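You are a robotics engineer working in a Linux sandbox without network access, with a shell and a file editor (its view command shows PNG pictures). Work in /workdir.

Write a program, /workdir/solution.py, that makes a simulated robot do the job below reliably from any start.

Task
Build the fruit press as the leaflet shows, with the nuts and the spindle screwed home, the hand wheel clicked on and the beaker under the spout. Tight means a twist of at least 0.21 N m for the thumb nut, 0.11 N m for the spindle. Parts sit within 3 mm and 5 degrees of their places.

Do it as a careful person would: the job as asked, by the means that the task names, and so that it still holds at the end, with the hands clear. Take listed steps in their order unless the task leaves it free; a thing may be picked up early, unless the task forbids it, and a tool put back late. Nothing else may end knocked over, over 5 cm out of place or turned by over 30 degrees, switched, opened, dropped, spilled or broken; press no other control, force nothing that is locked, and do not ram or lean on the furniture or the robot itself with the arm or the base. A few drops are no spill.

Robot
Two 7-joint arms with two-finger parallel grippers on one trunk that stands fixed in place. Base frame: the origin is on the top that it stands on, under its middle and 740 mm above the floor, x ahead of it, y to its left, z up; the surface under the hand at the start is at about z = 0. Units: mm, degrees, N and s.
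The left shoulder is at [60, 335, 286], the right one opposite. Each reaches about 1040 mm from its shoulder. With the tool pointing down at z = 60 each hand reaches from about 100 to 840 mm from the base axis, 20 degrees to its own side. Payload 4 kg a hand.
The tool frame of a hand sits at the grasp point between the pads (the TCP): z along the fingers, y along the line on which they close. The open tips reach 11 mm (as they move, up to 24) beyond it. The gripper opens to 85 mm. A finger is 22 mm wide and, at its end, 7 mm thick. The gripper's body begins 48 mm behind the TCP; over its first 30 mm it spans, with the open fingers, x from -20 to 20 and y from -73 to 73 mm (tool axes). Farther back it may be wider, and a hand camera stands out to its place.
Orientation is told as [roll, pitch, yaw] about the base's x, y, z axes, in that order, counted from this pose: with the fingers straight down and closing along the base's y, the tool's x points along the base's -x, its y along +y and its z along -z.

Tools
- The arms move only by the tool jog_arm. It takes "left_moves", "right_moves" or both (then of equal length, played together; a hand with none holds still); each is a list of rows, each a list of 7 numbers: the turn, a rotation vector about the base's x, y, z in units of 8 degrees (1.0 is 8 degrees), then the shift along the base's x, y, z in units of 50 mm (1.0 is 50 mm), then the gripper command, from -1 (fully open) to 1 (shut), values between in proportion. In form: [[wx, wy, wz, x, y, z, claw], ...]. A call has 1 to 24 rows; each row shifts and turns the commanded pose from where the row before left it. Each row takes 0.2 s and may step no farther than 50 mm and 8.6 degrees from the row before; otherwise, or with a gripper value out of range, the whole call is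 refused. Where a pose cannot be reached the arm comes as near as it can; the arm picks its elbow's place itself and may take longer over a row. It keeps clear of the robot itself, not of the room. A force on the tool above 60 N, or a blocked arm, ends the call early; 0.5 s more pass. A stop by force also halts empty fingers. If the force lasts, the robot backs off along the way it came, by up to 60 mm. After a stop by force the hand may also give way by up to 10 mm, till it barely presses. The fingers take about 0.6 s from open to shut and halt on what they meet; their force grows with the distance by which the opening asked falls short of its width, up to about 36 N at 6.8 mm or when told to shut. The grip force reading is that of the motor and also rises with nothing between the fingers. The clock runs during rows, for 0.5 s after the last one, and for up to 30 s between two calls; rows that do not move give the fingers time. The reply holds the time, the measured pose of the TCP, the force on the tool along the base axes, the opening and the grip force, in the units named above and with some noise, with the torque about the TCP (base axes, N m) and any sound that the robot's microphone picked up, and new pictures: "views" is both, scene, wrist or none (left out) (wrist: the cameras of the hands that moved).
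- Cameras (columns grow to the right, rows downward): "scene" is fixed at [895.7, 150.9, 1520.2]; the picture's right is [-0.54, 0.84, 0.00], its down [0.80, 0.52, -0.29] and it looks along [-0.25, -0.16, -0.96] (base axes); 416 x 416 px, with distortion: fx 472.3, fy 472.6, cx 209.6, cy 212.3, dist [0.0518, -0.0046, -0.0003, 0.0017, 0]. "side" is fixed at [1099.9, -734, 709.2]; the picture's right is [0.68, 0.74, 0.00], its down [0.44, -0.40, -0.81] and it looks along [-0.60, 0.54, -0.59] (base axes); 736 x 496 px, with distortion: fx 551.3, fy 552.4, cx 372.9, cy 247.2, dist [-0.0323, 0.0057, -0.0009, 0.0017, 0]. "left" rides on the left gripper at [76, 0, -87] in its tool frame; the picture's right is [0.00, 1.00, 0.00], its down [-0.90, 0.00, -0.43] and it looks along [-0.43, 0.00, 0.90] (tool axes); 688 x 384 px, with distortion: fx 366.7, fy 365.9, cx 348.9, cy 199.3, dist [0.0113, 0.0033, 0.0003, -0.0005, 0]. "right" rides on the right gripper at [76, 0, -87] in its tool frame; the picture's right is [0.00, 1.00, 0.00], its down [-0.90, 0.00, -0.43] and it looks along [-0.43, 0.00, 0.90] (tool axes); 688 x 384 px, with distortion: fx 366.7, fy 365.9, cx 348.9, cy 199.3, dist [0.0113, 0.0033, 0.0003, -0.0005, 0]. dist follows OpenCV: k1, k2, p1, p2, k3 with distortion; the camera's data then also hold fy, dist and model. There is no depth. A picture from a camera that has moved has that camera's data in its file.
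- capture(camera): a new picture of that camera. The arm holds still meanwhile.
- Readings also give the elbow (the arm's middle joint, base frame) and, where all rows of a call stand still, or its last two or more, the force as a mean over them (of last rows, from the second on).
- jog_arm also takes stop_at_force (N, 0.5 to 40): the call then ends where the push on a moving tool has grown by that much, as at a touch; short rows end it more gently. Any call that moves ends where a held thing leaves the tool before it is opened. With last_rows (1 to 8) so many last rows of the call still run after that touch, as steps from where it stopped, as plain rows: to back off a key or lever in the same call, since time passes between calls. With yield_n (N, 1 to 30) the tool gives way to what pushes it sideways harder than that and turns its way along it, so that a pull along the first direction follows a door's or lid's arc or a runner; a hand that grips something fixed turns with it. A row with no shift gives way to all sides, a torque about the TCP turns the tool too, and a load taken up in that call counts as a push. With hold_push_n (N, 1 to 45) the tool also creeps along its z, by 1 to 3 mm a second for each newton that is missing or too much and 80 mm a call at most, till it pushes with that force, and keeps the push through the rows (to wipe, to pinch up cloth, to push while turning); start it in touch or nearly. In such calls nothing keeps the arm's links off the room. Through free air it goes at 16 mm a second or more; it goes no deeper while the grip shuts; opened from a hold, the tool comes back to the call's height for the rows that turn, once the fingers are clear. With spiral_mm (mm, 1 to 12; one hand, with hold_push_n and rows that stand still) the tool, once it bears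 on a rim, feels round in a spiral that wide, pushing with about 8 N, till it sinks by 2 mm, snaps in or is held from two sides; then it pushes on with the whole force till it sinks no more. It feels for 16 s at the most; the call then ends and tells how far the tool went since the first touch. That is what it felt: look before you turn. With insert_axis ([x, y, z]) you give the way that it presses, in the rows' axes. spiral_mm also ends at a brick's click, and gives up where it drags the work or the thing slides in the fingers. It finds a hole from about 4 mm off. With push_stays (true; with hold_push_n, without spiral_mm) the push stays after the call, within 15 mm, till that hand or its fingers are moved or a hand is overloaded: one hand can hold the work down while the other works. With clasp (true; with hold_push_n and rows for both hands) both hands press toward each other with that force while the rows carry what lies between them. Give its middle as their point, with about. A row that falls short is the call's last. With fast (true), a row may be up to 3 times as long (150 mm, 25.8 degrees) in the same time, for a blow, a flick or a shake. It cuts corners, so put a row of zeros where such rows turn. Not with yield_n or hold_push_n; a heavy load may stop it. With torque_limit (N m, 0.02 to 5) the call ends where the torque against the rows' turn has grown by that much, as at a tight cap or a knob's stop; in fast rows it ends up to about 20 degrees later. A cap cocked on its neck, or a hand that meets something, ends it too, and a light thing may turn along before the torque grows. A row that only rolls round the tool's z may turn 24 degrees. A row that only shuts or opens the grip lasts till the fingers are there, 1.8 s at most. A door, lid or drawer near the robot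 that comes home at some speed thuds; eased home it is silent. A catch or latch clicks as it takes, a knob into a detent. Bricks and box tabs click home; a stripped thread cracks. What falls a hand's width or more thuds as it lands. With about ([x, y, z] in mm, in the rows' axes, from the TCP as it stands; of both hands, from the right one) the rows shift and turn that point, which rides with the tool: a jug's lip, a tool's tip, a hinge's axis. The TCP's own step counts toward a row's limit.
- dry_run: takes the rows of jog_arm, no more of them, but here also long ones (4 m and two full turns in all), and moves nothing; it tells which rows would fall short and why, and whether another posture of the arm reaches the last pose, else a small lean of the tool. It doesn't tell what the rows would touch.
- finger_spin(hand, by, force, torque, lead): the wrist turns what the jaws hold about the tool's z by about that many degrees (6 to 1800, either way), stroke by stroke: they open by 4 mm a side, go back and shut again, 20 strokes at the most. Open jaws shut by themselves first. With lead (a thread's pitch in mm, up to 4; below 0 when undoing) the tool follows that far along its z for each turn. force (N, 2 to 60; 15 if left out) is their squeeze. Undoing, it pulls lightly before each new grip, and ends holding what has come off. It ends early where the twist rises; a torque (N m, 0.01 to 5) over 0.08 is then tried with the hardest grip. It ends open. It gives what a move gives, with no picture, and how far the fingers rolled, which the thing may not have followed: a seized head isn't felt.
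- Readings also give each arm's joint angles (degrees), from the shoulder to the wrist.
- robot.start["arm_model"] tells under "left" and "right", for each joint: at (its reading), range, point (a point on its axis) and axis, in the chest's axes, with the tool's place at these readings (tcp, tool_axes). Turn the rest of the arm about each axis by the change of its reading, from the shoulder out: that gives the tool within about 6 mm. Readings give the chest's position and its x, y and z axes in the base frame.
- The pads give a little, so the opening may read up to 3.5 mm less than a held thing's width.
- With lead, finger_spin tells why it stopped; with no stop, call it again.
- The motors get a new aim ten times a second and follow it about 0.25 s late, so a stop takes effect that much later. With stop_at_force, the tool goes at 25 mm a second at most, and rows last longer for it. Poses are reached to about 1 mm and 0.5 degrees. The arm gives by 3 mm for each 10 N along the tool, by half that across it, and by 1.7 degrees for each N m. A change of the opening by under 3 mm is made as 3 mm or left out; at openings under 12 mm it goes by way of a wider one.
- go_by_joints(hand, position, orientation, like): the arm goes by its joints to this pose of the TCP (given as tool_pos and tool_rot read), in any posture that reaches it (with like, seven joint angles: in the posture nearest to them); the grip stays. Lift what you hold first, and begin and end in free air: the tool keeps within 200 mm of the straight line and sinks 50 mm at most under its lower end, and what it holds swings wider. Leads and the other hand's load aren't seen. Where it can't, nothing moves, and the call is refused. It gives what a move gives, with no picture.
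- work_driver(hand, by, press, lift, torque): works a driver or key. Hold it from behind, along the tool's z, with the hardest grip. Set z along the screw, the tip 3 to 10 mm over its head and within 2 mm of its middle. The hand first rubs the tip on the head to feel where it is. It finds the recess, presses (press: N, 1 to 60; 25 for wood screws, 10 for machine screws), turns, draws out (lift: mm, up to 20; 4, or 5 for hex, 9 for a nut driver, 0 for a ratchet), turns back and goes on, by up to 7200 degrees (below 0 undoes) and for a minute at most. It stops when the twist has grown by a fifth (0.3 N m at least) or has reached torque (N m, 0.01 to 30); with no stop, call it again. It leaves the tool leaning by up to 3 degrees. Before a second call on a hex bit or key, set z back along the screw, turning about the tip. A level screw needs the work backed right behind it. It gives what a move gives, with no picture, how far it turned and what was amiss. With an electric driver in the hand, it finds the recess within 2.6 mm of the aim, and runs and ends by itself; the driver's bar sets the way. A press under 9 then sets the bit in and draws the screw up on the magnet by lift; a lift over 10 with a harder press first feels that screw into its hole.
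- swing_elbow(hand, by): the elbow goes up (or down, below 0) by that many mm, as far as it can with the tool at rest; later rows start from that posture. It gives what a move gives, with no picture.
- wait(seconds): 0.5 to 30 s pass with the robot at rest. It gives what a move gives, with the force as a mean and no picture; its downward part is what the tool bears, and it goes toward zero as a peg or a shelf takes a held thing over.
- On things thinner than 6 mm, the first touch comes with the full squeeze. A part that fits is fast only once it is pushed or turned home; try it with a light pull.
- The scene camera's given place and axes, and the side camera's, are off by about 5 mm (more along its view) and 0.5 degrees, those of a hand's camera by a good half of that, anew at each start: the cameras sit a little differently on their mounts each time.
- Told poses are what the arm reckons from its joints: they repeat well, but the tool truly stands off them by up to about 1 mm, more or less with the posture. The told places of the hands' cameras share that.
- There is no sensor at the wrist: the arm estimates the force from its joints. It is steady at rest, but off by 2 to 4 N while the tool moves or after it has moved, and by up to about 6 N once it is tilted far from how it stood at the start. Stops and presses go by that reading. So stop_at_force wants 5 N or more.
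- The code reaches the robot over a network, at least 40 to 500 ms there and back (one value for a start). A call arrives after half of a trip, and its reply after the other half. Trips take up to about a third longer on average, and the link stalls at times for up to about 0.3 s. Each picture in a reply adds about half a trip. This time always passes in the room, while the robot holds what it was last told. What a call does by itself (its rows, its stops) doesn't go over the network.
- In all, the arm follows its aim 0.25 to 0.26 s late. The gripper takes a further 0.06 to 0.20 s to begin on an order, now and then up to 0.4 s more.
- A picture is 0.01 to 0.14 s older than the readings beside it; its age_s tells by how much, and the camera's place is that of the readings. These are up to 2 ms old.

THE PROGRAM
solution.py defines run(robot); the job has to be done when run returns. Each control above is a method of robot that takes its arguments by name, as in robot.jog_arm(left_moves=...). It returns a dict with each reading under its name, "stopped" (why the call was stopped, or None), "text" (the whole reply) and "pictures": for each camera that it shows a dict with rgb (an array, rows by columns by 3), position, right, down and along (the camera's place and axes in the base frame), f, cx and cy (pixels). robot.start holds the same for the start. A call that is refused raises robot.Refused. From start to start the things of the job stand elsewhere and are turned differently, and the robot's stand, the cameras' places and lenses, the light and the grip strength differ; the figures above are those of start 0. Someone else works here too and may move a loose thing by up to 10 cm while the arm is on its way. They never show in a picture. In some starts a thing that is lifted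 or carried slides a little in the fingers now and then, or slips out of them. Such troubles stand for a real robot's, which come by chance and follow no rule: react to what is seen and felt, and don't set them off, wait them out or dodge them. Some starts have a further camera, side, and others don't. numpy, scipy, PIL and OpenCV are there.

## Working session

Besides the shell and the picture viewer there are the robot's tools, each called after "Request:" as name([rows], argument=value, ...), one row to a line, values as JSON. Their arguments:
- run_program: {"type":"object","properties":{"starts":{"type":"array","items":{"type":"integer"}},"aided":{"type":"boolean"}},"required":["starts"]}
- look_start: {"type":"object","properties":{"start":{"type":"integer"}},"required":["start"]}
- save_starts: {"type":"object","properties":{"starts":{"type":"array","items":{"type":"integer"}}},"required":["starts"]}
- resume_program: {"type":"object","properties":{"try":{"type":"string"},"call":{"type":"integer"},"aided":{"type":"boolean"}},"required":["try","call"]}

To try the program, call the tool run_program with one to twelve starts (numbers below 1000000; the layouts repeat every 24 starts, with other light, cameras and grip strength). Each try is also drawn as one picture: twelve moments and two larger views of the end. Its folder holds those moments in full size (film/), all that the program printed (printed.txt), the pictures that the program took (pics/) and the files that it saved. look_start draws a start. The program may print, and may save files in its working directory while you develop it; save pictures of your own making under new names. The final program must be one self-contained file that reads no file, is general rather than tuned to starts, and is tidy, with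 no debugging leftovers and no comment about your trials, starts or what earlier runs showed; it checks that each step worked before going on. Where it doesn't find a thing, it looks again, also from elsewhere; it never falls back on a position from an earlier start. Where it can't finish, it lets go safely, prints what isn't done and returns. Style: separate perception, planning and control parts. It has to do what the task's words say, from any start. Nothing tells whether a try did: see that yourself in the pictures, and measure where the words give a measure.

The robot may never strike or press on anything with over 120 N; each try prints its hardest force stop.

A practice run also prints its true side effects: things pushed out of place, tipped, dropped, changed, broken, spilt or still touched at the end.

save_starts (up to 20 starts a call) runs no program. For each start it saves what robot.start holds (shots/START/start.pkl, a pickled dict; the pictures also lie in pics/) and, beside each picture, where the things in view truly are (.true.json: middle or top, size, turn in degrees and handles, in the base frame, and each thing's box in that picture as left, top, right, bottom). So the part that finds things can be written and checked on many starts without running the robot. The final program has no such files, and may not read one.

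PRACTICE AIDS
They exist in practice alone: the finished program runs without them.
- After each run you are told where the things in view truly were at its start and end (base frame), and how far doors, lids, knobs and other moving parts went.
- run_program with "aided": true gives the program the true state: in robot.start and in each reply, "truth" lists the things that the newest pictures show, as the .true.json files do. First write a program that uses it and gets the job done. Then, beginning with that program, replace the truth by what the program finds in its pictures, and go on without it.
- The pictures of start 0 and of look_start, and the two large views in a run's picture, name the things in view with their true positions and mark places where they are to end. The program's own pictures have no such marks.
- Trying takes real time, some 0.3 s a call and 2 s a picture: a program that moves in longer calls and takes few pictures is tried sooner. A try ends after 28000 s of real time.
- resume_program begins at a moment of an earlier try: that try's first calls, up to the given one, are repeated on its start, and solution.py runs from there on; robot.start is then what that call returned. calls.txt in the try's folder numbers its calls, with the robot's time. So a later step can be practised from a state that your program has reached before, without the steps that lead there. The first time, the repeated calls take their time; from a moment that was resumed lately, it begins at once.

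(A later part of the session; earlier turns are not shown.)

```bash
cd /workdir/dev; wc -l src/*; cat src/10_geometry.py src/20_kit.py
```

```text
   281 src/10_geometry.py
   225 src/20_kit.py
   724 src/30_perception.py
   459 src/40_planning.py
   189 src/50_control.py
   426 src/60_job.py
  2304 total
"""Builds the fruit press that the leaflet shows.

The file has six parts: geometry, the kit, perception, planning, control and the job.
Lengths are in mm, angles in degrees and forces in N. A pose is a 4 x 4 matrix.
"""
from collections import Counter, defaultdict
from dataclasses import dataclass, replace
from functools import cached_property, lru_cache
from itertools import islice, product, takewhile

import cv2
import numpy as np
from scipy.ndimage import gaussian_filter
from scipy.optimize import least_squares
from scipy.spatial import ConvexHull, cKDTree
from scipy.spatial.transform import Rotation


# ======================================================================================
# Geometry
# ======================================================================================

inverse = np.linalg.inv
norm = np.linalg.norm
UP, DOWN = np.array([0.0, 0.0, 1.0]), np.array([0.0, 0.0, -1.0])


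def shift(x=0.0, y=0.0, z=0.0):
    pose = np.eye(4)
    pose[:3, 3] = x, y, z
    return pose


def turn(x=0.0, y=0.0, z=0.0):
    """The pose that turns by a rotation vector."""
    pose = np.eye(4)
    pose[:3, :3] = Rotation.from_rotvec([x, y, z], degrees=True).as_matrix()
    return pose


def nudge(amounts):
    """The pose made of three shifts and a rotation vector."""
    return shift(*amounts[:3]) @ turn(*amounts[3:])


def moved(pose, points):
    return np.asarray(points) @ pose[:3, :3].T + pose[:3, 3]


def step_between(start, end):
    """The shift and the rotation vector, in the outer axes, that lead from one pose to another."""
    rotation = Rotation.from_matrix(end[:3, :3] @ start[:3, :3].T)
    return end[:3, 3] - start[:3, 3], rotation.as_rotvec(degrees=True)


def blend(start, end, share):
    offset, rotation = step_between(start, end)
    pose = turn(*rotation * share) @ start
    pose[:3, 3] = start[:3, 3] + offset * share
    return pose


def bearing(vector):
    return np.degrees(np.arctan2(vector[1], vector[0]))


def heading(pose):
    return bearing(pose[:3, 0])


def angle_between(a, b):
    return np.degrees(np.arctan2(norm(np.cross(a, b)), np.dot(a, b)))


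def wrapped(angle, period=360.0):
    return (angle + period / 2) % period - period / 2


def unit(vectors):
    return vectors / np.maximum(norm(vectors, axis=-1, keepdims=True), 1e-9)


def ramp(values, zero, one):
    return np.clip((values - zero) / (one - zero), 0.0, 1.0)


def disc(radius, x=0.0, y=0.0, sides=24):
    angles = (np.arange(sides) + 0.5) * 2 * np.pi / sides
    corner = radius * 3 / (2 + np.cos(np.pi / sides))
    return np.c_[x + corner * np.cos(angles), y + corner * np.sin(angles)]


def oblong(x0, x1, y0, y1):
    return np.array([[x0, y0], [x1, y0], [x1, y1], [x0, y1]], float)


def spun(outline, angle):
    return outline @ turn(z=angle)[:2, :2].T


def along_lines(starts, ends, step, short=0.0):
    """Evenly spaced points on straight lines, with the direction and the length each stands for.

    A short line is taken for a piece of an arc and gets its middle only.
    """
    lengths = norm(ends - starts, axis=1)
    counts = np.where(lengths > max(short, step), np.round(lengths / step), 1).astype(int)
    line = np.repeat(np.arange(len(starts)), counts)
    share = np.concatenate([(np.arange(n) + 0.5) / n for n in counts])
    spans = (ends - starts)[line]
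    return starts[line] + spans * share[:, None], unit(spans), (lengths / counts)[line]


class Solid:
    """A convex body lofted through (outline, height) levels, less the holes cut into it."""

    def __init__(self, material, *levels, holes=()):
        self.material = material
        self.holes = holes
        self.rings = np.array([np.c_[outline, np.full(len(outline), z)] for outline, z in levels])
        corners = self.rings.reshape(-1, 3)
        planes = np.unique(ConvexHull(corners).equations.round(5), axis=0)
        self.normals, self.offsets = planes[:, :3], planes[:, 3]
        self.middle = (corners.min(0) + corners.max(0)) / 2
        self.radius = norm(corners - self.middle, axis=1).max()

    def distance(self, points):
        """About how far points lie outside the body; negative inside."""
        distance = (points @ self.normals.T + self.offsets).max(1)
        for hole in self.holes:
            sides = np.abs(hole.normals[:, 2]) < 0.99
            heights = hole.rings[:, 0, 2]
            within = (points[:, 2] > heights.min() - 1e-3) & (points[:, 2] < heights.max() + 1e-3)
            room = -(points @ hole.normals[sides].T + hole.offsets[sides]).max(1)
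            distance = np.where(within, np.maximum(distance, room), distance)
        return distance

    def _span(self, origin, directions):
        rates = directions @ self.normals.T
        rates[np.abs(rates) < 1e-9] = 1e-9
        depths = -(self.normals @ origin + self.offsets) / rates
        entries, exits = np.where(rates < 0, depths, -np.inf), np.where(rates > 0, depths, np.inf)
        return (entries.max(1), exits.min(1),
                self.normals[entries.argmax(1)], self.normals[exits.argmin(1)])

    def cast(self, origin, directions):
        """How far along each ray the body begins (infinite for a miss), and its normal there."""
        depth, end, normal, _ = self._span(origin, directions)
        for hole in self.holes:
            enter, leave, _, wall = hole._span(origin, directions)
            through = (enter < depth + 1e-2) & (leave > depth)
            depth = np.where(through, leave, depth)
            normal = np.where(through[:, None], -wall, normal)
        return np.where((depth < end - 1e-2) & (depth > 0), depth, np.inf), normal

    def lines(self):
        """Starts and ends of the edges of the body and of its holes."""
        starts = [self.rings.reshape(-1, 3), self.rings[:-1].reshape(-1, 3)]
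        ends = [np.roll(self.rings, -1, axis=1).reshape(-1, 3), self.rings[1:].reshape(-1, 3)]
        for hole in self.holes:
            first, last = hole.lines()
            starts.append(first)
            ends.append(last)
        return np.vstack(starts), np.vstack(ends)

    def skin(self, step):
        """Points all over the surface."""
        rings = [along_lines(ring, np.roll(ring, -1, axis=0), step)[0] for ring in self.rings]
        for lower, upper in zip(self.rings, self.rings[1:]):
            count = int(np.ceil((upper[0, 2] - lower[0, 2]) / step))
            for share in np.arange(1, count) / count:
                ring = lower + (upper - lower) * share
                rings.append(along_lines(ring, np.roll(ring, -1, axis=0), step)[0])
        for ring in self.rings[[0, -1]]:
            xs, ys = (np.arange(low + step / 2, high, step)
                      for low, high in zip(ring.min(0)[:2], ring.max(0)[:2]))
            rings.append(np.array([[x, y, ring[0, 2]] for x in xs for y in ys]).reshape(-1, 3))
        points = np.vstack(rings + [hole.skin(step) for hole in self.holes])
        return points[np.abs(self.distance(points)) < 0.01]


def prism(material, outline, bottom, top, holes=()):
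    return Solid(material, (outline, bottom), (outline, top), holes=holes)


def bore(outline, bottom, top):
    return prism(None, outline, bottom, top)


class Shape:
    """The solids that make up one rigid thing."""

    def __init__(self, *solids):
        self.solids = solids

    def distance(self, points):
        return np.min([solid.distance(points) for solid in self.solids], axis=0)

    @cached_property
    def edges(self):
        starts, ends = (np.vstack(part) for part in zip(*(s.lines() for s in self.solids)))
        return along_lines(starts, ends, 2.5, 8.6)

    @cached_property
    def skin(self):
        points = np.vstack([solid.skin(4.0) for solid in self.solids])
        return points[self.distance(points) > -0.01]

    @cached_property
    def corners(self):
        points = np.vstack([solid.rings.reshape(-1, 3) for solid in self.solids])
        return points[ConvexHull(points).vertices]

    @cached_property
    def middle(self):
        return (self.corners.min(0) + self.corners.max(0)) / 2

    @cached_property
    def size(self):
        return np.ptp(self.corners, axis=0)

    @cached_property
    def radius(self):
        return norm(self.corners - self.middle, axis=1).max()

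    def normals(self, points):
        return unit(np.transpose([self.distance(points + step) - self.distance(points - step) for step in np.eye(3) / 2]))

    def lying(self, tilt):
        """The pose in which it touches the table, tilted about its y, with its middle over the origin."""
        pose = turn(y=tilt) @ shift(*-self.middle)
        return shift(z=-moved(pose, self.corners)[:, 2].min()) @ pose

    def flipped(self, pose, axis):
        return pose @ shift(*self.middle) @ turn(*180 * np.eye(3)[axis]) @ shift(*-self.middle)

    def unlike(self, pose, other):
        """How far its surface at one pose stands out of its body at another."""
        return self.distance(moved(inverse(other) @ pose, self.skin[::5])).max()


@dataclass(eq=False)
class Thing:
    name: str
    shape: Shape
    pose: np.ndarray
    host: "Thing" = None    # what it stands in, if it is not on the table
    lift: float = 30.0      # how far it has to go straight up to be free
    built: "Seat" = None    # the leaflet's place for it, once it sits there
    lost: bool = False
    sought: bool = False    # since it was lost

    @property
    def tilt(self):
        return angle_between(self.pose[:3, 2], UP)

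    @property
    def fallen(self):
        return self.tilt > 6

    @property
    def middle(self):
        return moved(self.pose, self.shape.middle)

    @property
    def skin(self):
        return moved(self.pose, self.shape.skin)

    def distance(self, points):
        return self.shape.distance(moved(inverse(self.pose), points))

    def at(self, pose):
        return replace(self, pose=pose)


def frame_of(host):
    return host.pose if host else np.eye(4)


def carried(motion, things):
    return [thing.at(motion @ thing.pose) for thing in things]
# ======================================================================================
# The kit: the shapes of the parts and of the hand, and where the leaflet puts each part.
# A part's frame lies in the middle of its underside, z up. The base's x points to the spout.
# ======================================================================================

PLATE_TOP, SLOT_RADIUS, TENON = 90.0, 51.0, 14.0
ROD_OFFSET, ROD_TOP, STUD_TOP, BEAM_TOP = 102.0, 215.0, 246.0, 235.0
TONGUE_TOP = 12.0


def base_shape():
    slots = [bore(spun(oblong(45.3, 56.7, -12.7, 12.7), 45 * k), 88.5, 89.5) for k in range(8)]
    solids = [
        prism("enamel", oblong(-69.9, 69.9, -119.7, 119.7), 3, 8.5),
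        prism("enamel", oblong(69.9, 137.8, -35.7, 35.7), 3, 8.5),
        prism("enamel", disc(78.1, sides=48), 68, 88, [bore(disc(74, sides=48), 76, 88)]),
        prism("enamel", oblong(76, 101, -11, 11), 66, 82, [bore(oblong(70, 101, -7, 7), 74, 82)]),
        prism("enamel", disc(64.2, sides=48), 74, 88.5),
        prism("steel", disc(64.2, sides=48), 88.5, 89.5, slots),
    ]
    for y in (-ROD_OFFSET, ROD_OFFSET):
        post = oblong(-17, 17, y - 13.4, y + 13.4)
        solids += [
            Solid("enamel", (oblong(-55.5, 55.5, y - 13.4, y + 13.4), 8.5), (post, 52)),
            prism("enamel", post, 52, 87),
            prism("enamel", oblong(-14, 14, 0.8 * y - 8, 0.8 * y + 8), 60, 78),
            prism("steel", disc(7.95, 0, y), 87, ROD_TOP - 0.5),
            prism("steel", disc(3.9, 0, y, 16), ROD_TOP - 0.5, STUD_TOP - 2),
        ]
    return Shape(*solids)


def stave_shape():
    """A stave's round face looks along its x."""
    def section(radius):
        ys = np.linspace(-15.8, 15.8, 7)
        return np.vstack([np.c_[np.sqrt(radius ** 2 - ys ** 2) - SLOT_RADIUS, ys], [[-8.1, 15.8], [-8.1, -15.8]]])
    return Shape(prism("wood", oblong(-5, 5, -11.8, 11.8), 0, TENON),
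                 prism("wood", section(58.9), TENON, 34), prism("wood", section(55.9), 34, 78),
                 Solid("wood", (section(52.9), 78), (section(52.9), 99.8), (section(51), 101.8)))


def hoop_shape(material, inner, outer, height):
    ring = prism(material, disc(outer, sides=48), 0, height, [bore(disc(inner, sides=48), 0, height)])
    lug = oblong(outer - 1, outer + 20.4, -5.6, 5.6)
    return Shape(ring, *(prism(material, spun(lug, angle), 0.5, 14.7) for angle in (0, 180)))


def knob(material, radius, bottom, top, bevel, x=0.0, y=0.0, sides=24):
    """A round body with a bevelled upper rim."""
    return Solid(material, *((disc(r, x, y, sides), z) for r, z in
                             ((radius, bottom), (radius, top - bevel), (radius - bevel, top))))


def wheel_shape():
    lobes = [knob("black", 10.9, 18.8, 29, 2.4, *spun(np.array([17.9, 0]), 60 * k), 18) for k in range(6)]
    return Shape(prism("black", disc(12), 0, 18.8), knob("black", 25.4, 18.8, 29, 2.4), *lobes)


BASE = base_shape()
STAVE = stave_shape()
BLACK_HOOP = hoop_shape("black", 56.9, 61.3, 15.2)
BRASS_HOOP = hoop_shape("brass", 54.1, 58.2, 15.9)
PLUNGER = Shape(prism("wood", disc(41.7, sides=36), 0, 11.3), prism("wood", disc(13), 11.3, 96),
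                knob("steel", 13.4, 96, 102, 1))
BEAM = Shape(prism("red", oblong(-15.8, 15.8, -116.7, 116.7), 0.3, 19.7,
                   [bore(disc(8.3), 0.3, 19.7)] + [bore(disc(4.4, 0, y, 16), 0.3, 19.7) for y in (-102, 102)]))
NUT = Shape(prism("brass", disc(8.5), 0, 13.6), knob("brass", 14.55, 13.6, 24, 1.6))
SPINDLE = Shape(prism("steel", disc(7.3), 0.5, 43), knob("steel", 13.85, 43, 69.2, 1.2),
                knob("steel", 5, 69.2, 83.3, 1.5, sides=16))
WHEEL = wheel_shape()
BEAKER = Shape(Solid("brass", (disc(20.5), 0), (disc(23.7), 47.3),
                     holes=[Solid(None, (disc(19), 3), (disc(21.9), 47.3))]))
RACK = Shape(prism("pale", oblong(-45, 45, -105, 105), 0, 19,
                   [bore(oblong(x - 6, x + 6, -105, 105), 6, 19) for x in (-28, 28)]))
BLOCK = Shape(prism("pale", oblong(-30, 30, -30, 30), 0, 47.3, [bore(disc(8.5), 4.3, 47.3)]))
LEAFLET = Shape(Solid("paper", (oblong(-4, 0, -213, 213), 0), (oblong(-165, -161, -213, 213), 252)))


def tip_reach(opening):
    """How far the finger tips reach beyond the tool's frame."""
    return 24.5 - 13.5 * (opening / 85) ** 2


@lru_cache(maxsize=None)
def hand_shape(opening):
    """The gripper with its camera and wrist, in the tool's frame."""
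    half, tip = opening / 2, tip_reach(opening)
    solids = [
        prism("hand", oblong(-20, 20, -42, 42), -100, -48),
        prism("hand", disc(38, sides=12), -150, -100),
        prism("hand", oblong(-55, -20, -17, 17), -120, -80),
        prism("hand", oblong(-45, 88, -50, 50), -215, -150),
        prism("hand", disc(48, sides=12), -350, -215),
        prism("camera", oblong(30, 96, -45, 45), -150, -79),
    ]
    for side in (-1, 1):
        def across(x, inner, outer):
            return oblong(-x, x, *sorted([side * inner, side * outer]))
        knuckle = max(62.0, half + 31)
        solids += [
            Solid("hand", (across(11, half, half + 13), tip - 38), (across(11, half, half + 7), tip)),
            Solid("hand", (across(20, 12, knuckle), -66), (across(20, half + 2, half + 33), tip - 46),
                  (across(14, half + 6, half + 15), tip - 32)),
            Solid("hand", (across(20, 12, 42), -82), (across(20, 12, knuckle), -66)),
        ]
    return Shape(*solids)


FINGERS_DOWN = np.diag([1.0, -1.0, -1.0, 1.0])
CAMERA_IN_TOOL = shift(76, 0, -86) @ turn(y=-25.5) @ turn(z=90)


@dataclass(frozen=True, eq=False)
class Grasp:
    tool: np.ndarray        # the tool's pose in the part's frame
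    point: tuple            # where the pads press, in the part's frame
    width: float
    spare: float            # how much wider the fingers stand before and after
    cost: float
    play: tuple             # how far the part may lie off, in the six freedoms of the tool
    back: np.ndarray        # the way by which the hand comes and goes, in the part's frame


def grasps(point, bearings, width, bite, spare, leans=(0,), cost=0.0, play=(1.5, 0.4, 2.5, 0.3, 0.6, 0.0), back=UP):
    """Grasps from above with the tips reaching `bite` past a point, leaning about the closing line."""
    return [Grasp(shift(*point) @ turn(z=angle) @ turn(y=lean) @ FINGERS_DOWN @ shift(z=bite - tip_reach(width)),
                  point, width, spare, cost + abs(lean) / 15, play, unit(back))
            for angle, lean in product(bearings, leans)]


def both_ways(*leans):
    return (0, *leans, *(-lean for lean in leans))


@dataclass(frozen=True)
class Handle:
    """A straight stretch of a part by which it can be pinched however it lies."""
    start: tuple
    end: tuple
    width: float
    across: tuple = None    # the line on which the fingers close; None if the stretch is round


def shaft(bottom, top, width):
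    return Handle((0, 0, bottom), (0, 0, top), width)


@dataclass(frozen=True, eq=False)
class Kind:
    shape: Shape
    period: float           # the turn after which it looks the same; 0 if it is round
    grasps: list = ()       # by which it is brought to its place
    handles: list = ()
    tilts: tuple = (0,)     # the turns about its y under which it lies still on the table
    topples: tuple = ()     # further tilts at which it may be let go, each with the one that it falls to
    look: float = 70.0      # how far back from the grasp the hand looks at it
    reversible: bool = False    # whether it is the same upside down


def hoop_kind(shape, wall, thickness):
    lug = wall + thickness / 2
    rim = [turn(z=angle)[:3, 0] for angle in (45, 90, 135, 225, 270, 315)]
    return Kind(shape, 180, grasps((-lug - 14.7, 0, 10), (0,), 12, 6, 14, (-6, -12), play=(2, 0.4, 3, 0.5, 4, 0.6)),
                [Handle((side * (lug + 4), 0, 7.6), (side * (lug + 20), 0, 7.6), 12, (0, 1, 0)) for side in (-1, 1)]
                + [Handle(out * wall + UP, out * wall + 14 * UP, thickness, out) for out in rim],
                look=130, reversible=True)


STAVE_PLAY = 4, 0.4, 2.5, 0.4, 4, 0.6
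KINDS = {
    "base": Kind(BASE, 360),
    "rack": Kind(RACK, 360),
    "block": Kind(BLOCK, 90),
    "stave": Kind(STAVE, 360, grasps((-3, 0, 92), (90, -90), 10, 10, 10, both_ways(6, 12, 16), 0, STAVE_PLAY)
                  + grasps((-3.5, 0, 91), (0, 180), 32, 9, 7, both_ways(10, 20, 30, 38), 1, STAVE_PLAY),
                  [Handle((-2, 0, 18), (-4, 0, 99), 32, (0, 1, 0)), Handle((-3.1, 0, 80), (-3.1, 0, 99), 10, (1, 0, 0)),
                   Handle((-1.6, 0, 36), (-1.6, 0, 76), 13, (1, 0, 0))], (94, -90), look=65),
    "black hoop": hoop_kind(BLACK_HOOP, 59.1, 4.4),
    "brass hoop": hoop_kind(BRASS_HOOP, 56.2, 4.1),
    "plunger": Kind(PLUNGER, 0, grasps((0, 0, 88), (0,), 26, 10, 12, both_ways(10, 20, 30)),
                    [shaft(25, 100, 26)], (0, 108)),
    "beam": Kind(BEAM, 180, grasps((0, 0, 12), (90,), 32, 6, 14, both_ways(8, 16, 24), play=(3, 0.4, 2.5, 0.3, 2, 0.5)),
                 [Handle((0, -70, 10), (0, 70, 10), 32, (1, 0, 0))]
                 + [Handle((x, -70, 10), (x, 70, 10), 19.5, (0, 0, 1)) for x in (-11, 11)],
                 topples=((45, 0), (-45, 0)), look=150, reversible=True),
    "nut": Kind(NUT, 0, grasps((0, 0, 18), (0,), 29.5, 12, 12), [shaft(14, 23, 29.5), shaft(0.5, 13, 17)],
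                (0, 66, 90, 180)),
    "spindle": Kind(SPINDLE, 0, grasps((0, 0, 56), (0,), 28, 8, 12), [shaft(44, 68, 28), shaft(70, 82, 10)], (83, 90)),
    "wheel": Kind(WHEEL, 60, grasps((0, 0, 22), (0,), 57.5, 13, 14, play=(1.5, 0.4, 2.5, 0.3, 0.6, 2)),
                  [shaft(19, 27.5, 57.5), shaft(0.5, 18, 24)], (0, 48, 180), ((78, 48),)),
    "beaker": Kind(BEAKER, 0, grasps((4, 0, 37), (0,), 45, 10, 12, (13, 17, 21, 25), back=(0.7, 0, 1)),
                   [shaft(12, 42, 44)], (0, 86, 180)),
}


@dataclass(frozen=True, eq=False)
class Seat:
    name: str               # of the part that belongs there
    pose: np.ndarray        # in the frame of its host
    entry: float            # how far above the seat the part first meets its host
    hover: float            # and how far above it the part is checked before it goes down
    period: float = 0.0     # the turn after which it takes the part as well, if that is not the part's own
    aside: float = 0.0      # from how far along the host's x it is slid in
    pitch: float = 0.0      # of its thread
    thread: float = 0.0     # the length that is screwed in
    torque: float = 0.0     # asked for at the end, in N m
    clicks: bool = False


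HOLDERS = {"rack": [Seat("stave", shift(x, y, 6), 13, 32, 180) for x in (-28, 28) for y in (-78, -26, 26, 78)],
           "block": [Seat("spindle", shift(z=4.3), 43, 55)]}
STEPS = [
    *(Seat("stave", turn(z=45 * k) @ shift(SLOT_RADIUS, 0, PLATE_TOP - TENON), TENON, 114)
      for k in (6, 2, 0, 4, 1, 7, 3, 5)),
    Seat("black hoop", shift(z=110), 70, 100),
    Seat("brass hoop", shift(z=154), 26, 55),
    Seat("plunger", shift(z=PLATE_TOP), 90, 115),
    Seat("beam", shift(z=ROD_TOP), 31, 65),
    *(Seat("nut", shift(0, y, BEAM_TOP), 11, 45, pitch=1.25, thread=7.5, torque=0.7)
      for y in (-ROD_OFFSET, ROD_OFFSET)),
    Seat("spindle", shift(z=BEAM_TOP - 43), 43, 75, pitch=1.5, thread=9, torque=0.4),
    Seat("wheel", shift(z=BEAM_TOP + 26) @ turn(z=30), 15, 60, clicks=True),
    Seat("beaker", shift(107, 0, TONGUE_TOP), 0, 25, aside=24),
]
```

```bash
cd /workdir/dev; cat src/40_planning.py
```

```text
# ======================================================================================
# Planning: reach, clearance, grasps, viewpoints and routes.
# A stance is a tool pose as six numbers: its position, its lean about x and y, and its yaw,
# which counts on past a half turn so that the wrist is never asked to pass its stop.
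# ======================================================================================

CRUISE = 125.0      # above all loose things
SHOVE = 100.0       # how far someone may have moved one


def pose_of(stance):
    return shift(*stance[:3]) @ turn(*stance[3:5]) @ turn(z=stance[5]) @ FINGERS_DOWN


class Limb:
    """The reach of an arm that works with its elbow up."""

    UPPER_ARM, FOREARM, WRIST = 421.0, 314.0, 309.5

    def __init__(self, shoulder):
        self.shoulder = np.array(shoulder, float)
        self.shunned = []       # poses at which something has gone wrong

    def elbow_and_wrist(self, tool):
        wrist = moved(tool, [0, 0, -self.WRIST])
        out = unit(wrist - self.shoulder)
        span = np.clip(norm(wrist - self.shoulder), 150, self.UPPER_ARM + self.FOREARM)
        along = (self.UPPER_ARM ** 2 - self.FOREARM ** 2 + span ** 2) / (2 * span)
        up = unit(np.dot(DOWN, out) * out - DOWN)
        return self.shoulder + out * along + up * np.sqrt(max(self.UPPER_ARM ** 2 - along ** 2, 0)), wrist

    def posture(self, tool):
        """The span from shoulder to wrist, the wrist's bend and roll, and how far ahead the elbow is."""
        elbow, wrist = self.elbow_and_wrist(tool)
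        forearm = (wrist - elbow) @ tool[:3, :3]
        bend = angle_between(forearm, [0, 0, 1])
        level_roll = self.stance(tool)[5] - bearing(wrist - self.shoulder)
        roll = level_roll + wrapped(bearing(forearm) - level_roll) * ramp(bend, 15, 40)
        ahead = (elbow - self.shoulder)[:2] @ unit((wrist - self.shoulder)[:2])
        return norm(wrist - self.shoulder), bend, max(abs(roll), abs(level_roll)), ahead

    def strain(self, tool):
        """How awkward a pose is; infinite if it is out of reach."""
        span, bend, roll, ahead = self.posture(tool)
        if not 265 < span < 722 or bend > 112 or roll > 152:
            return np.inf
        shunned = sum(norm((tool - pose)[:3] * [1, 1, 1, 0.002]) < 0.33 for pose in self.shunned)
        return (1.5 * ramp(span, 695, 722) + ramp(bend, 25, 0) + (roll / 150) ** 2 + ramp(roll, 135, 152)
                + 4 * ramp(ahead, 100, 0) + 3 * shunned)

    def stance(self, tool, near=None):
        """The stance of a pose, with the yaw that lies nearest to a given one or to the far side."""
        lean = unit(np.cross(DOWN, tool[:3, 2])) * angle_between(DOWN, tool[:3, 2])
        if near is None:
            near = bearing(moved(tool, [0, 0, -self.WRIST]) - self.shoulder)
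        return np.r_[tool[:3, 3], lean[:2], near + wrapped(heading(turn(*-lean) @ tool) - near)]

    def outward_lean(self, point):
        return np.cross(DOWN, unit((point - self.shoulder) * [1, 1, 0]))[:2]

    def raised(self, stance, height=0.0):
        """A stance lifted to a height, and leaning outward as far as the reach demands."""
        stance = np.r_[stance[:2], max(stance[2], height), stance[3:]]
        for _ in range(20):
            span, bend, *_ = self.posture(pose_of(stance))
            if span < 718 and bend < 110:
                break
            stance[3:5] += 2 * self.outward_lean(stance[:3])
        return stance


def height_of(tool, opening):
    """How far the hand is above the table, less a margin that grows away from its tips."""
    corners = hand_shape(round(opening)).corners
    return (moved(tool, corners)[:, 2] + 0.06 * np.minimum(corners[:, 2], 0)).min()


class Obstacles:
    """The table and the surfaces of the things on it."""

    FAR = 25.0

    def __init__(self, things):
        self.points = np.vstack([thing.skin for thing in things] + [np.zeros((0, 3))])
        self.loose = [thing for thing in things if not thing.built and thing.name not in ("base", "leaflet")]

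    def floor(self, start, goal, width):
        """The height that clears all loose things that might have been moved into a lane."""
        lane = np.linspace(start[:2], goal[:2], 20)
        return 20 + max([25] + [moved(thing.pose, thing.shape.corners)[:, 2].max() for thing in self.loose
                                if norm(lane - thing.middle[:2], axis=1).min() < SHOVE + width + thing.shape.size[:2].max() / 2])

    def gap(self, shape, pose):
        """The room that is left round a shape at a pose, counted up to FAR."""
        local = moved(inverse(pose), self.points)
        local = local[((local > shape.corners.min(0) - self.FAR) & (local < shape.corners.max(0) + self.FAR)).all(1)]
        gap = self.FAR
        for solid in shape.solids:
            near = local[((local - solid.middle) ** 2).sum(1) < (solid.radius + self.FAR) ** 2]
            gap = min(gap, solid.distance(near).min(initial=self.FAR))
        return gap

    def room(self, limb, tool, opening, load=None):
        """The room round the hand, its forearm and a load, which is a thing posed in the tool's frame."""
        hand = hand_shape(round(opening))
        elbow, wrist = limb.elbow_and_wrist(tool)
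        tall = self.points[self.points[:, 2] > min(elbow[2], wrist[2]) - 90] - elbow
        share = np.clip(tall @ (wrist - elbow) / limb.FOREARM ** 2, 0, 1)
        forearm = norm(tall - share[:, None] * (wrist - elbow), axis=1).min(initial=np.inf) - 60
        room = min(self.gap(hand, tool), forearm, 3 * height_of(tool, opening))
        if load is None:
            return room
        return min(room, self.gap(load.shape, tool @ load.pose), moved(tool @ load.pose, load.shape.corners)[:, 2].min())

    def room_along(self, limb, tool, opening, way):
        return min(self.room(limb, shift(*way * share) @ tool, opening) for share in (0, 0.15, 0.3, 0.6, 1))


def obstacles_in(scene, *without):
    """All known things but some. The press counts even while it is lost, where it was last seen."""
    return Obstacles(scene.known(*without) + scene.group(scene.base) * bool(scene.base.lost and scene.ground))


def row_count(start, end, pace, turning=8.0):
    change = end - start
    return max(norm(change[:3]) / pace, (norm(change[3:5]) + abs(change[5])) / turning)


def plan_route(limb, start, goal, obstacles, opening, load=None):
    """Stances that lead up, across and down to a goal with room to spare, or None.

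    A load is kept low for as much of the way as it can be.
    """
    corners = np.vstack([hand_shape(round(opening)).corners] + ([moved(load.pose, load.shape.corners)] if load else []))
    floor = obstacles.floor(start, goal, max(load.shape.radius, 50)) if load else CRUISE
    floor *= norm(goal[:2] - start[:2]) > 60

    def room(stance):
        return obstacles.room(limb, pose_of(stance), opening, load)

    def lowest(stance):
        return moved(pose_of(stance), corners)[:, 2].min()

    def is_free(first, last, need, above=-np.inf):
        shares = np.linspace(0, 1, int(row_count(first, last, 12, 5)) + 2)
        return (min(lowest(first), lowest(last)) >= above
                and all(room(first + (last - first) * share) >= need for share in shares))

    def low_road(first, up, over):
        for share in (0.85, 0.7, 0.55, 0.4, 0.25):
            top = up + (over - up) * share
            height = max(first[2], *(end[2] + floor - lowest(end) for end in (first, top)))
            lifted, foot = (np.r_[end[:2], height, end[3:]] for end in (first, top))
            if top[2] > height + 40 and is_free(lifted, foot, 18) and is_free(foot, top, 18):
                return [lifted, foot, top]
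        return [up]

    def in_the_open(stance, need):
        """A stance from which the hand can rise, beside one that may lie under something."""
        ways = [np.zeros(3), -pose_of(stance)[:3, 2]] + [turn(z=angle)[:3, 0] for angle in range(0, 360, 45)]
        beside = (stance + np.r_[distance * way, 0, 0, 0] for distance in (40, 100) for way in ways)
        return next((other for other in beside if limb.strain(pose_of(other)) < np.inf
                     and is_free(stance, other, need) and is_free(other, limb.raised(other, 400), need)), stance)

    def over_the_top(first, last, leaving, arriving):
        for need in (18, 8):
            for height in np.arange(max(first[2], last[2]), 520, 20):
                up, over = limb.raised(first, height), limb.raised(last, height)
                if is_free(up, over, need, floor) and is_free(first, up, leaving) and is_free(over, last, arriving):
                    return [first, *(low_road(first, up, over) if load and floor else [up]), over, last, goal]
        return None

    if not load and is_free(start, goal, 18, floor):
        return [goal]
    for spare in (8, 2):
        needs = min(room(start) - 2, spare), np.clip(room(goal) - 2, 0, spare)
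        route = over_the_top(start, goal, *needs) or over_the_top(*map(in_the_open, (start, goal), needs), *needs)
        if route:
            return route
    return None


def plan_view(limb, target, distance, camera_bearing, obstacles, opening, obliquity=25.5):
    """A tool pose whose camera looks at a point, from about a bearing and so far off the vertical."""
    choices = []
    for yaw, lean in product(camera_bearing + np.arange(-180, 180, 15), (0, 8, 16, 25.5, 34, 42)):
        tool = pose_of(np.r_[0, 0, 0, lean * limb.outward_lean(target), yaw])
        camera = tool @ CAMERA_IN_TOOL
        tool[:3, 3] = target - distance * camera[:3, 2] - camera[:3, 3]
        cost = (limb.strain(tool) + abs(yaw - camera_bearing) / 20 + lean / 40
                + abs(angle_between(camera[:3, 2], DOWN) - obliquity) / 10)
        if cost < np.inf:
            choices.append((cost, tool))
    choices.sort(key=lambda choice: choice[0])
    return next((tool for _, tool in choices if obstacles.room(limb, tool, opening) > 18), None)


@dataclass
class Transfer:
    cost: float
    limb: Limb
    part: Thing
    grasp: Grasp
    host: Thing
    seat: Seat              # turned to suit the grasp
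    pick: np.ndarray = None     # the part's pose where it is taken, turned likewise

    def target(self, height=0.0, aside=0.0):
        """The part's pose at its seat, or above and beside it."""
        return shift(z=height) @ frame_of(self.host) @ shift(aside) @ self.seat.pose


def way_out(part, obstacles):
    """The shift by which a part is best lifted free."""
    if part.host:
        return part.lift * UP
    slants = [part.pose[:3, 2], -part.pose[:3, 2]]
    slants += [unit(rise * UP + turn(z=angle)[:3, 0]) for rise in (1, 0.2) for angle in range(0, 360, 45)]
    ways = [part.lift * UP] + [1.4 * part.lift * way for way in slants if way[2] > 0.15]
    return max(ways, key=lambda way: min(-1.5, *(obstacles.gap(part.shape, shift(*way * share) @ part.pose)
                                                 for share in (0.2, 0.45, 0.7, 1))))


def best_turn(limb, poses, grasp, obstacles, way):
    """Of some poses of a part, the best for a hand that holds it there and along a way: its cost and the pose."""
    strains = [max(limb.strain(pose @ grasp.tool), limb.strain(shift(*way) @ pose @ grasp.tool)) for pose in poses]
    best = np.inf, None
    for index in np.argsort(strains):
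        if strains[index] >= best[0]:
            break
        tool, back = poses[index] @ grasp.tool, poses[index][:3, :3] @ grasp.back
        room = min(obstacles.room_along(limb, tool, grasp.width + grasp.spare, each)
                   for each in [way] + [60 * back] * bool(angle_between(way, back) > 5))
        cost = strains[index] + 3 * ramp(room, 7, 1)
        if room > 1 and cost < best[0]:
            best = cost, poses[index]
    return best


def plan_placing(limb, part, grasp, host, seat, obstacles, rest=np.eye(4)):
    """How an arm puts a part, held in some way, into a seat or lays it there; None if it cannot."""
    frame = frame_of(host)
    poses = [frame @ seat.pose @ turn(z=angle) @ rest
             for angle in np.arange(0, 360, seat.period or KINDS[part.name].period or 15)]
    if not host:    # a part that is laid down should not point away from the arm that has to stand it up
        outward = unit((seat.pose[:3, 3] - limb.shoulder)[:2])
        poses = [pose for pose in poses if pose[:2, 2] @ outward < 0.15 and obstacles.gap(part.shape, pose) > 15]
    way_in = frame[:3, :3] @ [seat.aside, 0, 4 if seat.aside else seat.hover]
    cost, place = best_turn(limb, poses, grasp, obstacles, way_in)
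    return None if place is None else Transfer(cost, limb, part, grasp, host, replace(seat, pose=inverse(frame) @ place))


def plan_transfer(limb, part, host, seat, obstacles):
    """The best way for an arm to take a part to a seat, or None."""
    kind = KINDS[part.name]
    poses = [part.pose @ turn(z=angle) for angle in np.arange(0, 360, kind.period or 15)]
    lift, best = way_out(part, obstacles), None
    for grasp in sorted(kind.grasps, key=lambda grasp: grasp.cost):
        if best and grasp.cost >= best.cost:
            break
        cost, pick = best_turn(limb, poses, grasp, obstacles, lift)
        plan = None if pick is None else plan_placing(limb, part, grasp, host, seat, obstacles)
        if plan and (not best or plan.cost + cost + grasp.cost < best.cost):
            best = replace(plan, cost=plan.cost + cost + grasp.cost, pick=pick)
    return best


def awkwardness(tool):
    return (angle_between(tool[:3, 2], DOWN) / 45) ** 2


def depth_in_hand(part, grasp):
    """How far a part reaches in between the fingers, from their tips."""
    x, y, z = moved(inverse(grasp.tool), part.shape.skin).T
    return tip_reach(grasp.width) - z[(np.abs(x) < 14) & (np.abs(y) < grasp.width / 2 + 12)].min()


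def pinches(part):
    """The grasps of a part that lies anyhow: by any handle, at any lean, and as deep as the table allows."""
    up = part.pose[2, :3]
    for handle in KINDS[part.name].handles:
        length = norm(np.subtract(handle.end, handle.start))
        spine, tip = np.linspace(handle.start, handle.end, int(length) + 1), tip_reach(handle.width)
        lines = ([turn(z=bearing(up) + angle)[:3, 1] for angle in range(0, 360, 30)] if handle.across is None
                 else [np.multiply(handle.across, side) for side in (-1, 1)])
        count = min(int(length / 16) + 1, 5)
        for line, lean, index in product(lines, range(-60, 61, 10), range(count)):
            if abs(line @ up) > 0.6:
                continue
            down = unit((line @ up) * line - up)
            frame = shift(*spine[int((index + 0.5) / count * length)])
            frame[:3, :3] = np.c_[np.cross(line, down), line, down]
            deepest = frame @ turn(y=lean) @ shift(z=8 - tip)
            least = (2 - height_of(part.pose @ deepest, handle.width + 10)) / -(down @ up)
            for rise in {max(least, each) for each in (0, 4, 8)}:
                tool = shift(*-rise * down) @ deepest
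                x, _, z = moved(inverse(tool), spine).T
                held = spine[(np.abs(x) < 10.5) & (z < tip - 0.5) & (z > tip - 30)]
                if len(held) >= 6:
                    point = held.mean(0)
                    cost = 8 / len(held) + norm(point - part.shape.middle) / 45 + 3 * abs(line @ up) + 4 / handle.width
                    yield Grasp(tool, point, handle.width, 10, cost + awkwardness(part.pose @ tool),
                                (2, 0.4, 2, 1, 3, 1), -tool[:3, 2])


def rests(part, grasp):
    """The poses in which a held part can be set on the table, each with the one that it comes to rest in."""
    kind = KINDS[part.name]
    spins = [0] if kind.period >= 180 else np.array([90, 270]) - bearing(grasp.tool[:3, 1])
    for tilts in [(tilt, tilt) for tilt in kind.tilts] + list(kind.topples):
        for spin in spins if tilts[0] else [0]:
            yield [kind.shape.lying(tilt) @ turn(z=spin) for tilt in tilts]


def depth_within(points, probes):
    """How far some probes lie inside the convex outline of some points in a plane."""
    sides = ConvexHull(points).equations
    return -(probes @ sides[:, :2].T + sides[:, 2]).max(1)


def free_spots(ground, obstacles, limbs, part):
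    """A few seats on open parts of the table, within the easy reach of some arms and near a part."""
    axes = [np.arange(low, high, 20) for low, high in zip(np.min(ground, axis=0), np.max(ground, axis=0))]
    grid = np.stack(np.meshgrid(*axes), -1).reshape(-1, 2)
    inside, room = depth_within(ground, grid), cKDTree(obstacles.points[:, :2]).query(grid)[0]
    stretch = np.max([np.abs(norm(grid - limb.shoulder[:2], axis=1) - 480) for limb in limbs], axis=0)
    merit = (np.minimum(room, 90) + 0.3 * np.minimum(inside, 100) - 0.05 * norm(grid - part.middle[:2], axis=1)
             - 0.1 * stretch)
    spots = []
    for index in np.argsort(-merit):
        if inside[index] > 15 and room[index] > 35 and all(norm(grid[index] - spot) > 80 for spot in spots):
            spots.append(grid[index])
    return [Seat(part.name, shift(*spot), 5, 35, 15) for spot in spots[:5]]


def search_places(ground, start):
    """Places from which all of the table that is in use can be searched, the nearest to a point first."""
    grid = start[:2] + 240 * np.array(list(product(range(-5, 6), repeat=2)))
    grid = grid[depth_within(ground, grid) > -130]
    return grid[np.argsort(norm(grid - start[:2], axis=1))]


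def plan_shunts(limb, part, places, obstacles):
    """Ways to pinch a part and set it down at some places, the more upright first: each transfer and its outcome."""
    in_holders, on_table = ([place for place in places if bool(place[0]) == held] for held in (True, False))
    options = []
    for grasp in pinches(part):
        strain = limb.strain(part.pose @ grasp.tool)
        endings = [(np.eye(4), np.eye(4), in_holders)]
        endings += [(rest, settled, on_table) for rest, settled in rests(part, grasp)
                    if height_of(rest @ grasp.tool, grasp.width + grasp.spare) > 1.5]
        for rest, settled, seats in endings:
            after, leaning = part.at(settled), awkwardness(rest @ grasp.tool)
            if seats and strain < np.inf and leaning < 2.1:
                rank = 0 if not after.fallen else 1 if after.tilt < part.tilt - 30 else 2
                options.append((rank, grasp.cost + strain + leaning, grasp, rest, settled, seats))
    options.sort(key=lambda option: option[:2])
    lift, itself = way_out(part, obstacles), Obstacles([part])

    @lru_cache(maxsize=None)
    def pick_cost(grasp):
        tool, opening = part.pose @ grasp.tool, grasp.width + grasp.spare
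        clear = (depth_in_hand(part, grasp) < 42 and itself.gap(hand_shape(round(grasp.width + 3)), tool) > 0
                 and min(itself.gap(hand_shape(round(opening)), tool @ shift(z=-back)) for back in (0, 10, 25)) > 1.5)
        return best_turn(limb, [part.pose], grasp, obstacles, lift)[0] if clear else np.inf

    for rank in range(3):
        usable = islice((option[1:] for option in options if option[0] == rank and pick_cost(option[2]) < np.inf), 30)
        for cost, grasp, rest, settled, seats in sorted(usable, key=lambda option: option[0] + pick_cost(option[1]))[:12]:
            plans = [plan_placing(limb, part, grasp, host, seat, obstacles, rest) for host, seat in seats]
            for plan in sorted(filter(None, plans), key=lambda plan: plan.cost):
                after = replace(part, pose=plan.target() @ inverse(rest) @ settled, host=plan.host, lift=plan.seat.hover)
                yield replace(plan, cost=plan.cost + cost + after.tilt / 10, pick=part.pose), after


class Strategy:
    """Decides which part is moved next, by which arm and to where."""

    def __init__(self, scene, limbs):
        self.scene = scene
        self.limbs = sorted(limbs, key=lambda limb: norm(limb.shoulder - scene.base.middle))
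        self.builder = self.limbs[0]

    def best(self, plans):
        return min(filter(None, plans), key=lambda plan: plan.cost + 2 * (plan.limb is not self.builder), default=None)

    def places(self, limb, part):
        """Where a part can wait, each as a host (None for the table) and a seat."""
        scene = self.scene
        seats = [(host, seat) for host, seat in scene.holder_seats(part)
                 if not host.lost and obstacles_in(scene, part, host).gap(part.shape, host.pose @ seat.pose) > 12]
        spots = free_spots(scene.ground, obstacles_in(scene, part), [limb, self.builder], part)
        return seats + [(None, spot) for spot in spots]

    def building(self, part, *absent):
        """The transfer of a part to its place in the press."""
        seat = next(seat for seat in self.scene.open_steps() if seat.name == part.name)
        obstacles = obstacles_in(self.scene, part, *absent)
        limbs = [self.builder] if part.name == "stave" else self.limbs
        return self.best(plan_transfer(limb, part, self.scene.base, seat, obstacles) for limb in limbs)

    def shunting(self, part, away_from=None):
        """A transfer that takes a part out of the way, stands it up or brings it within reach."""
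        obstacles, verdicts, plans = obstacles_in(self.scene, part), {}, []
        urgent = part.fallen or away_from is not None or self.scene.touches_press(part)
        places = {limb: [(host, seat) for host, seat in self.places(limb, part)
                         if away_from is None or norm((frame_of(host) @ seat.pose)[:2, 3] - away_from[:2]) > 100]
                  for limb in self.limbs}

        def leads_on(after):
            if not after.fallen:
                return bool(self.building(after, part))
            return any(then.tilt < after.tilt - 30 for limb in self.limbs
                       for _, then in islice(plan_shunts(limb, after, places[limb], obstacles), 1))

        def promising(after):
            place = after.pose.round(1).tobytes()
            verdicts[place] = verdicts[place] if place in verdicts else leads_on(after)
            return verdicts[place]

        for limb in self.limbs:
            shunts = plan_shunts(limb, part, places[limb], obstacles)
            shunts = list(islice(shunts, 10)) if urgent else takewhile(lambda shunt: not shunt[1].fallen, shunts)
            plans.append(next((plan for plan, after in shunts if promising(after)), None))
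            if urgent and shunts:
                plans.append(replace(shunts[0][0], cost=shunts[0][0].cost + 4))
        return self.best(plans)

    def unblocking(self, part):
        """A transfer that takes away one of a part's neighbours; a stave may come out of its slot for that."""
        step = self.scene.open_steps()[0]
        gaps = {thing: thing.distance(part.skin).min() for thing in self.scene.parts(part)
                if not thing.built or thing.name == step.name == "stave"}
        plans = (self.shunting(thing, part.middle) for thing in sorted(gaps, key=gaps.get)[:3] if gaps[thing] < 50)
        return next(filter(None, plans), None)

    def next_transfer(self):
        """What lies astray on the press goes first; then the part for the next step, as directly as it can."""
        step = self.scene.open_steps()[0]
        loose = sorted((part for part in self.scene.parts() if not part.built),
                       key=lambda part: (not part.fallen, -norm(part.middle - self.builder.shoulder)))
        wanted = [part for part in loose if part.name == step.name]
        upright = [part for part in wanted if not part.fallen]
        choices = [(way, part) for part in filter(self.scene.touches_press, loose)
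                   for way in [self.building] * (part in upright) + [self.shunting, self.unblocking]]
        choices += [(self.building, part) for part in upright]
        choices += product((self.shunting, self.building, self.unblocking), wanted)
        return next(filter(None, (way(part) for way, part in dict.fromkeys(choices))), None)

    def putting_down(self, plan):
        """The transfer that gets rid of a held part after another one has failed."""
        limb, part, places, rest = plan.limb, plan.part, self.places(plan.limb, plan.part), np.eye(4)
        if plan.host is not self.scene.base:
            picked = part.at(plan.pick)
            places = [place for place in places if not place[0]]
            rest = shift(*-picked.middle[:2], -picked.skin[:, 2].min()) @ plan.pick
        obstacles = obstacles_in(self.scene, part)
        plans = (plan_placing(limb, part, plan.grasp, host, seat, obstacles, rest) for host, seat in places)
        return next((replace(placing, pick=plan.pick) for placing in plans if placing), None)
```

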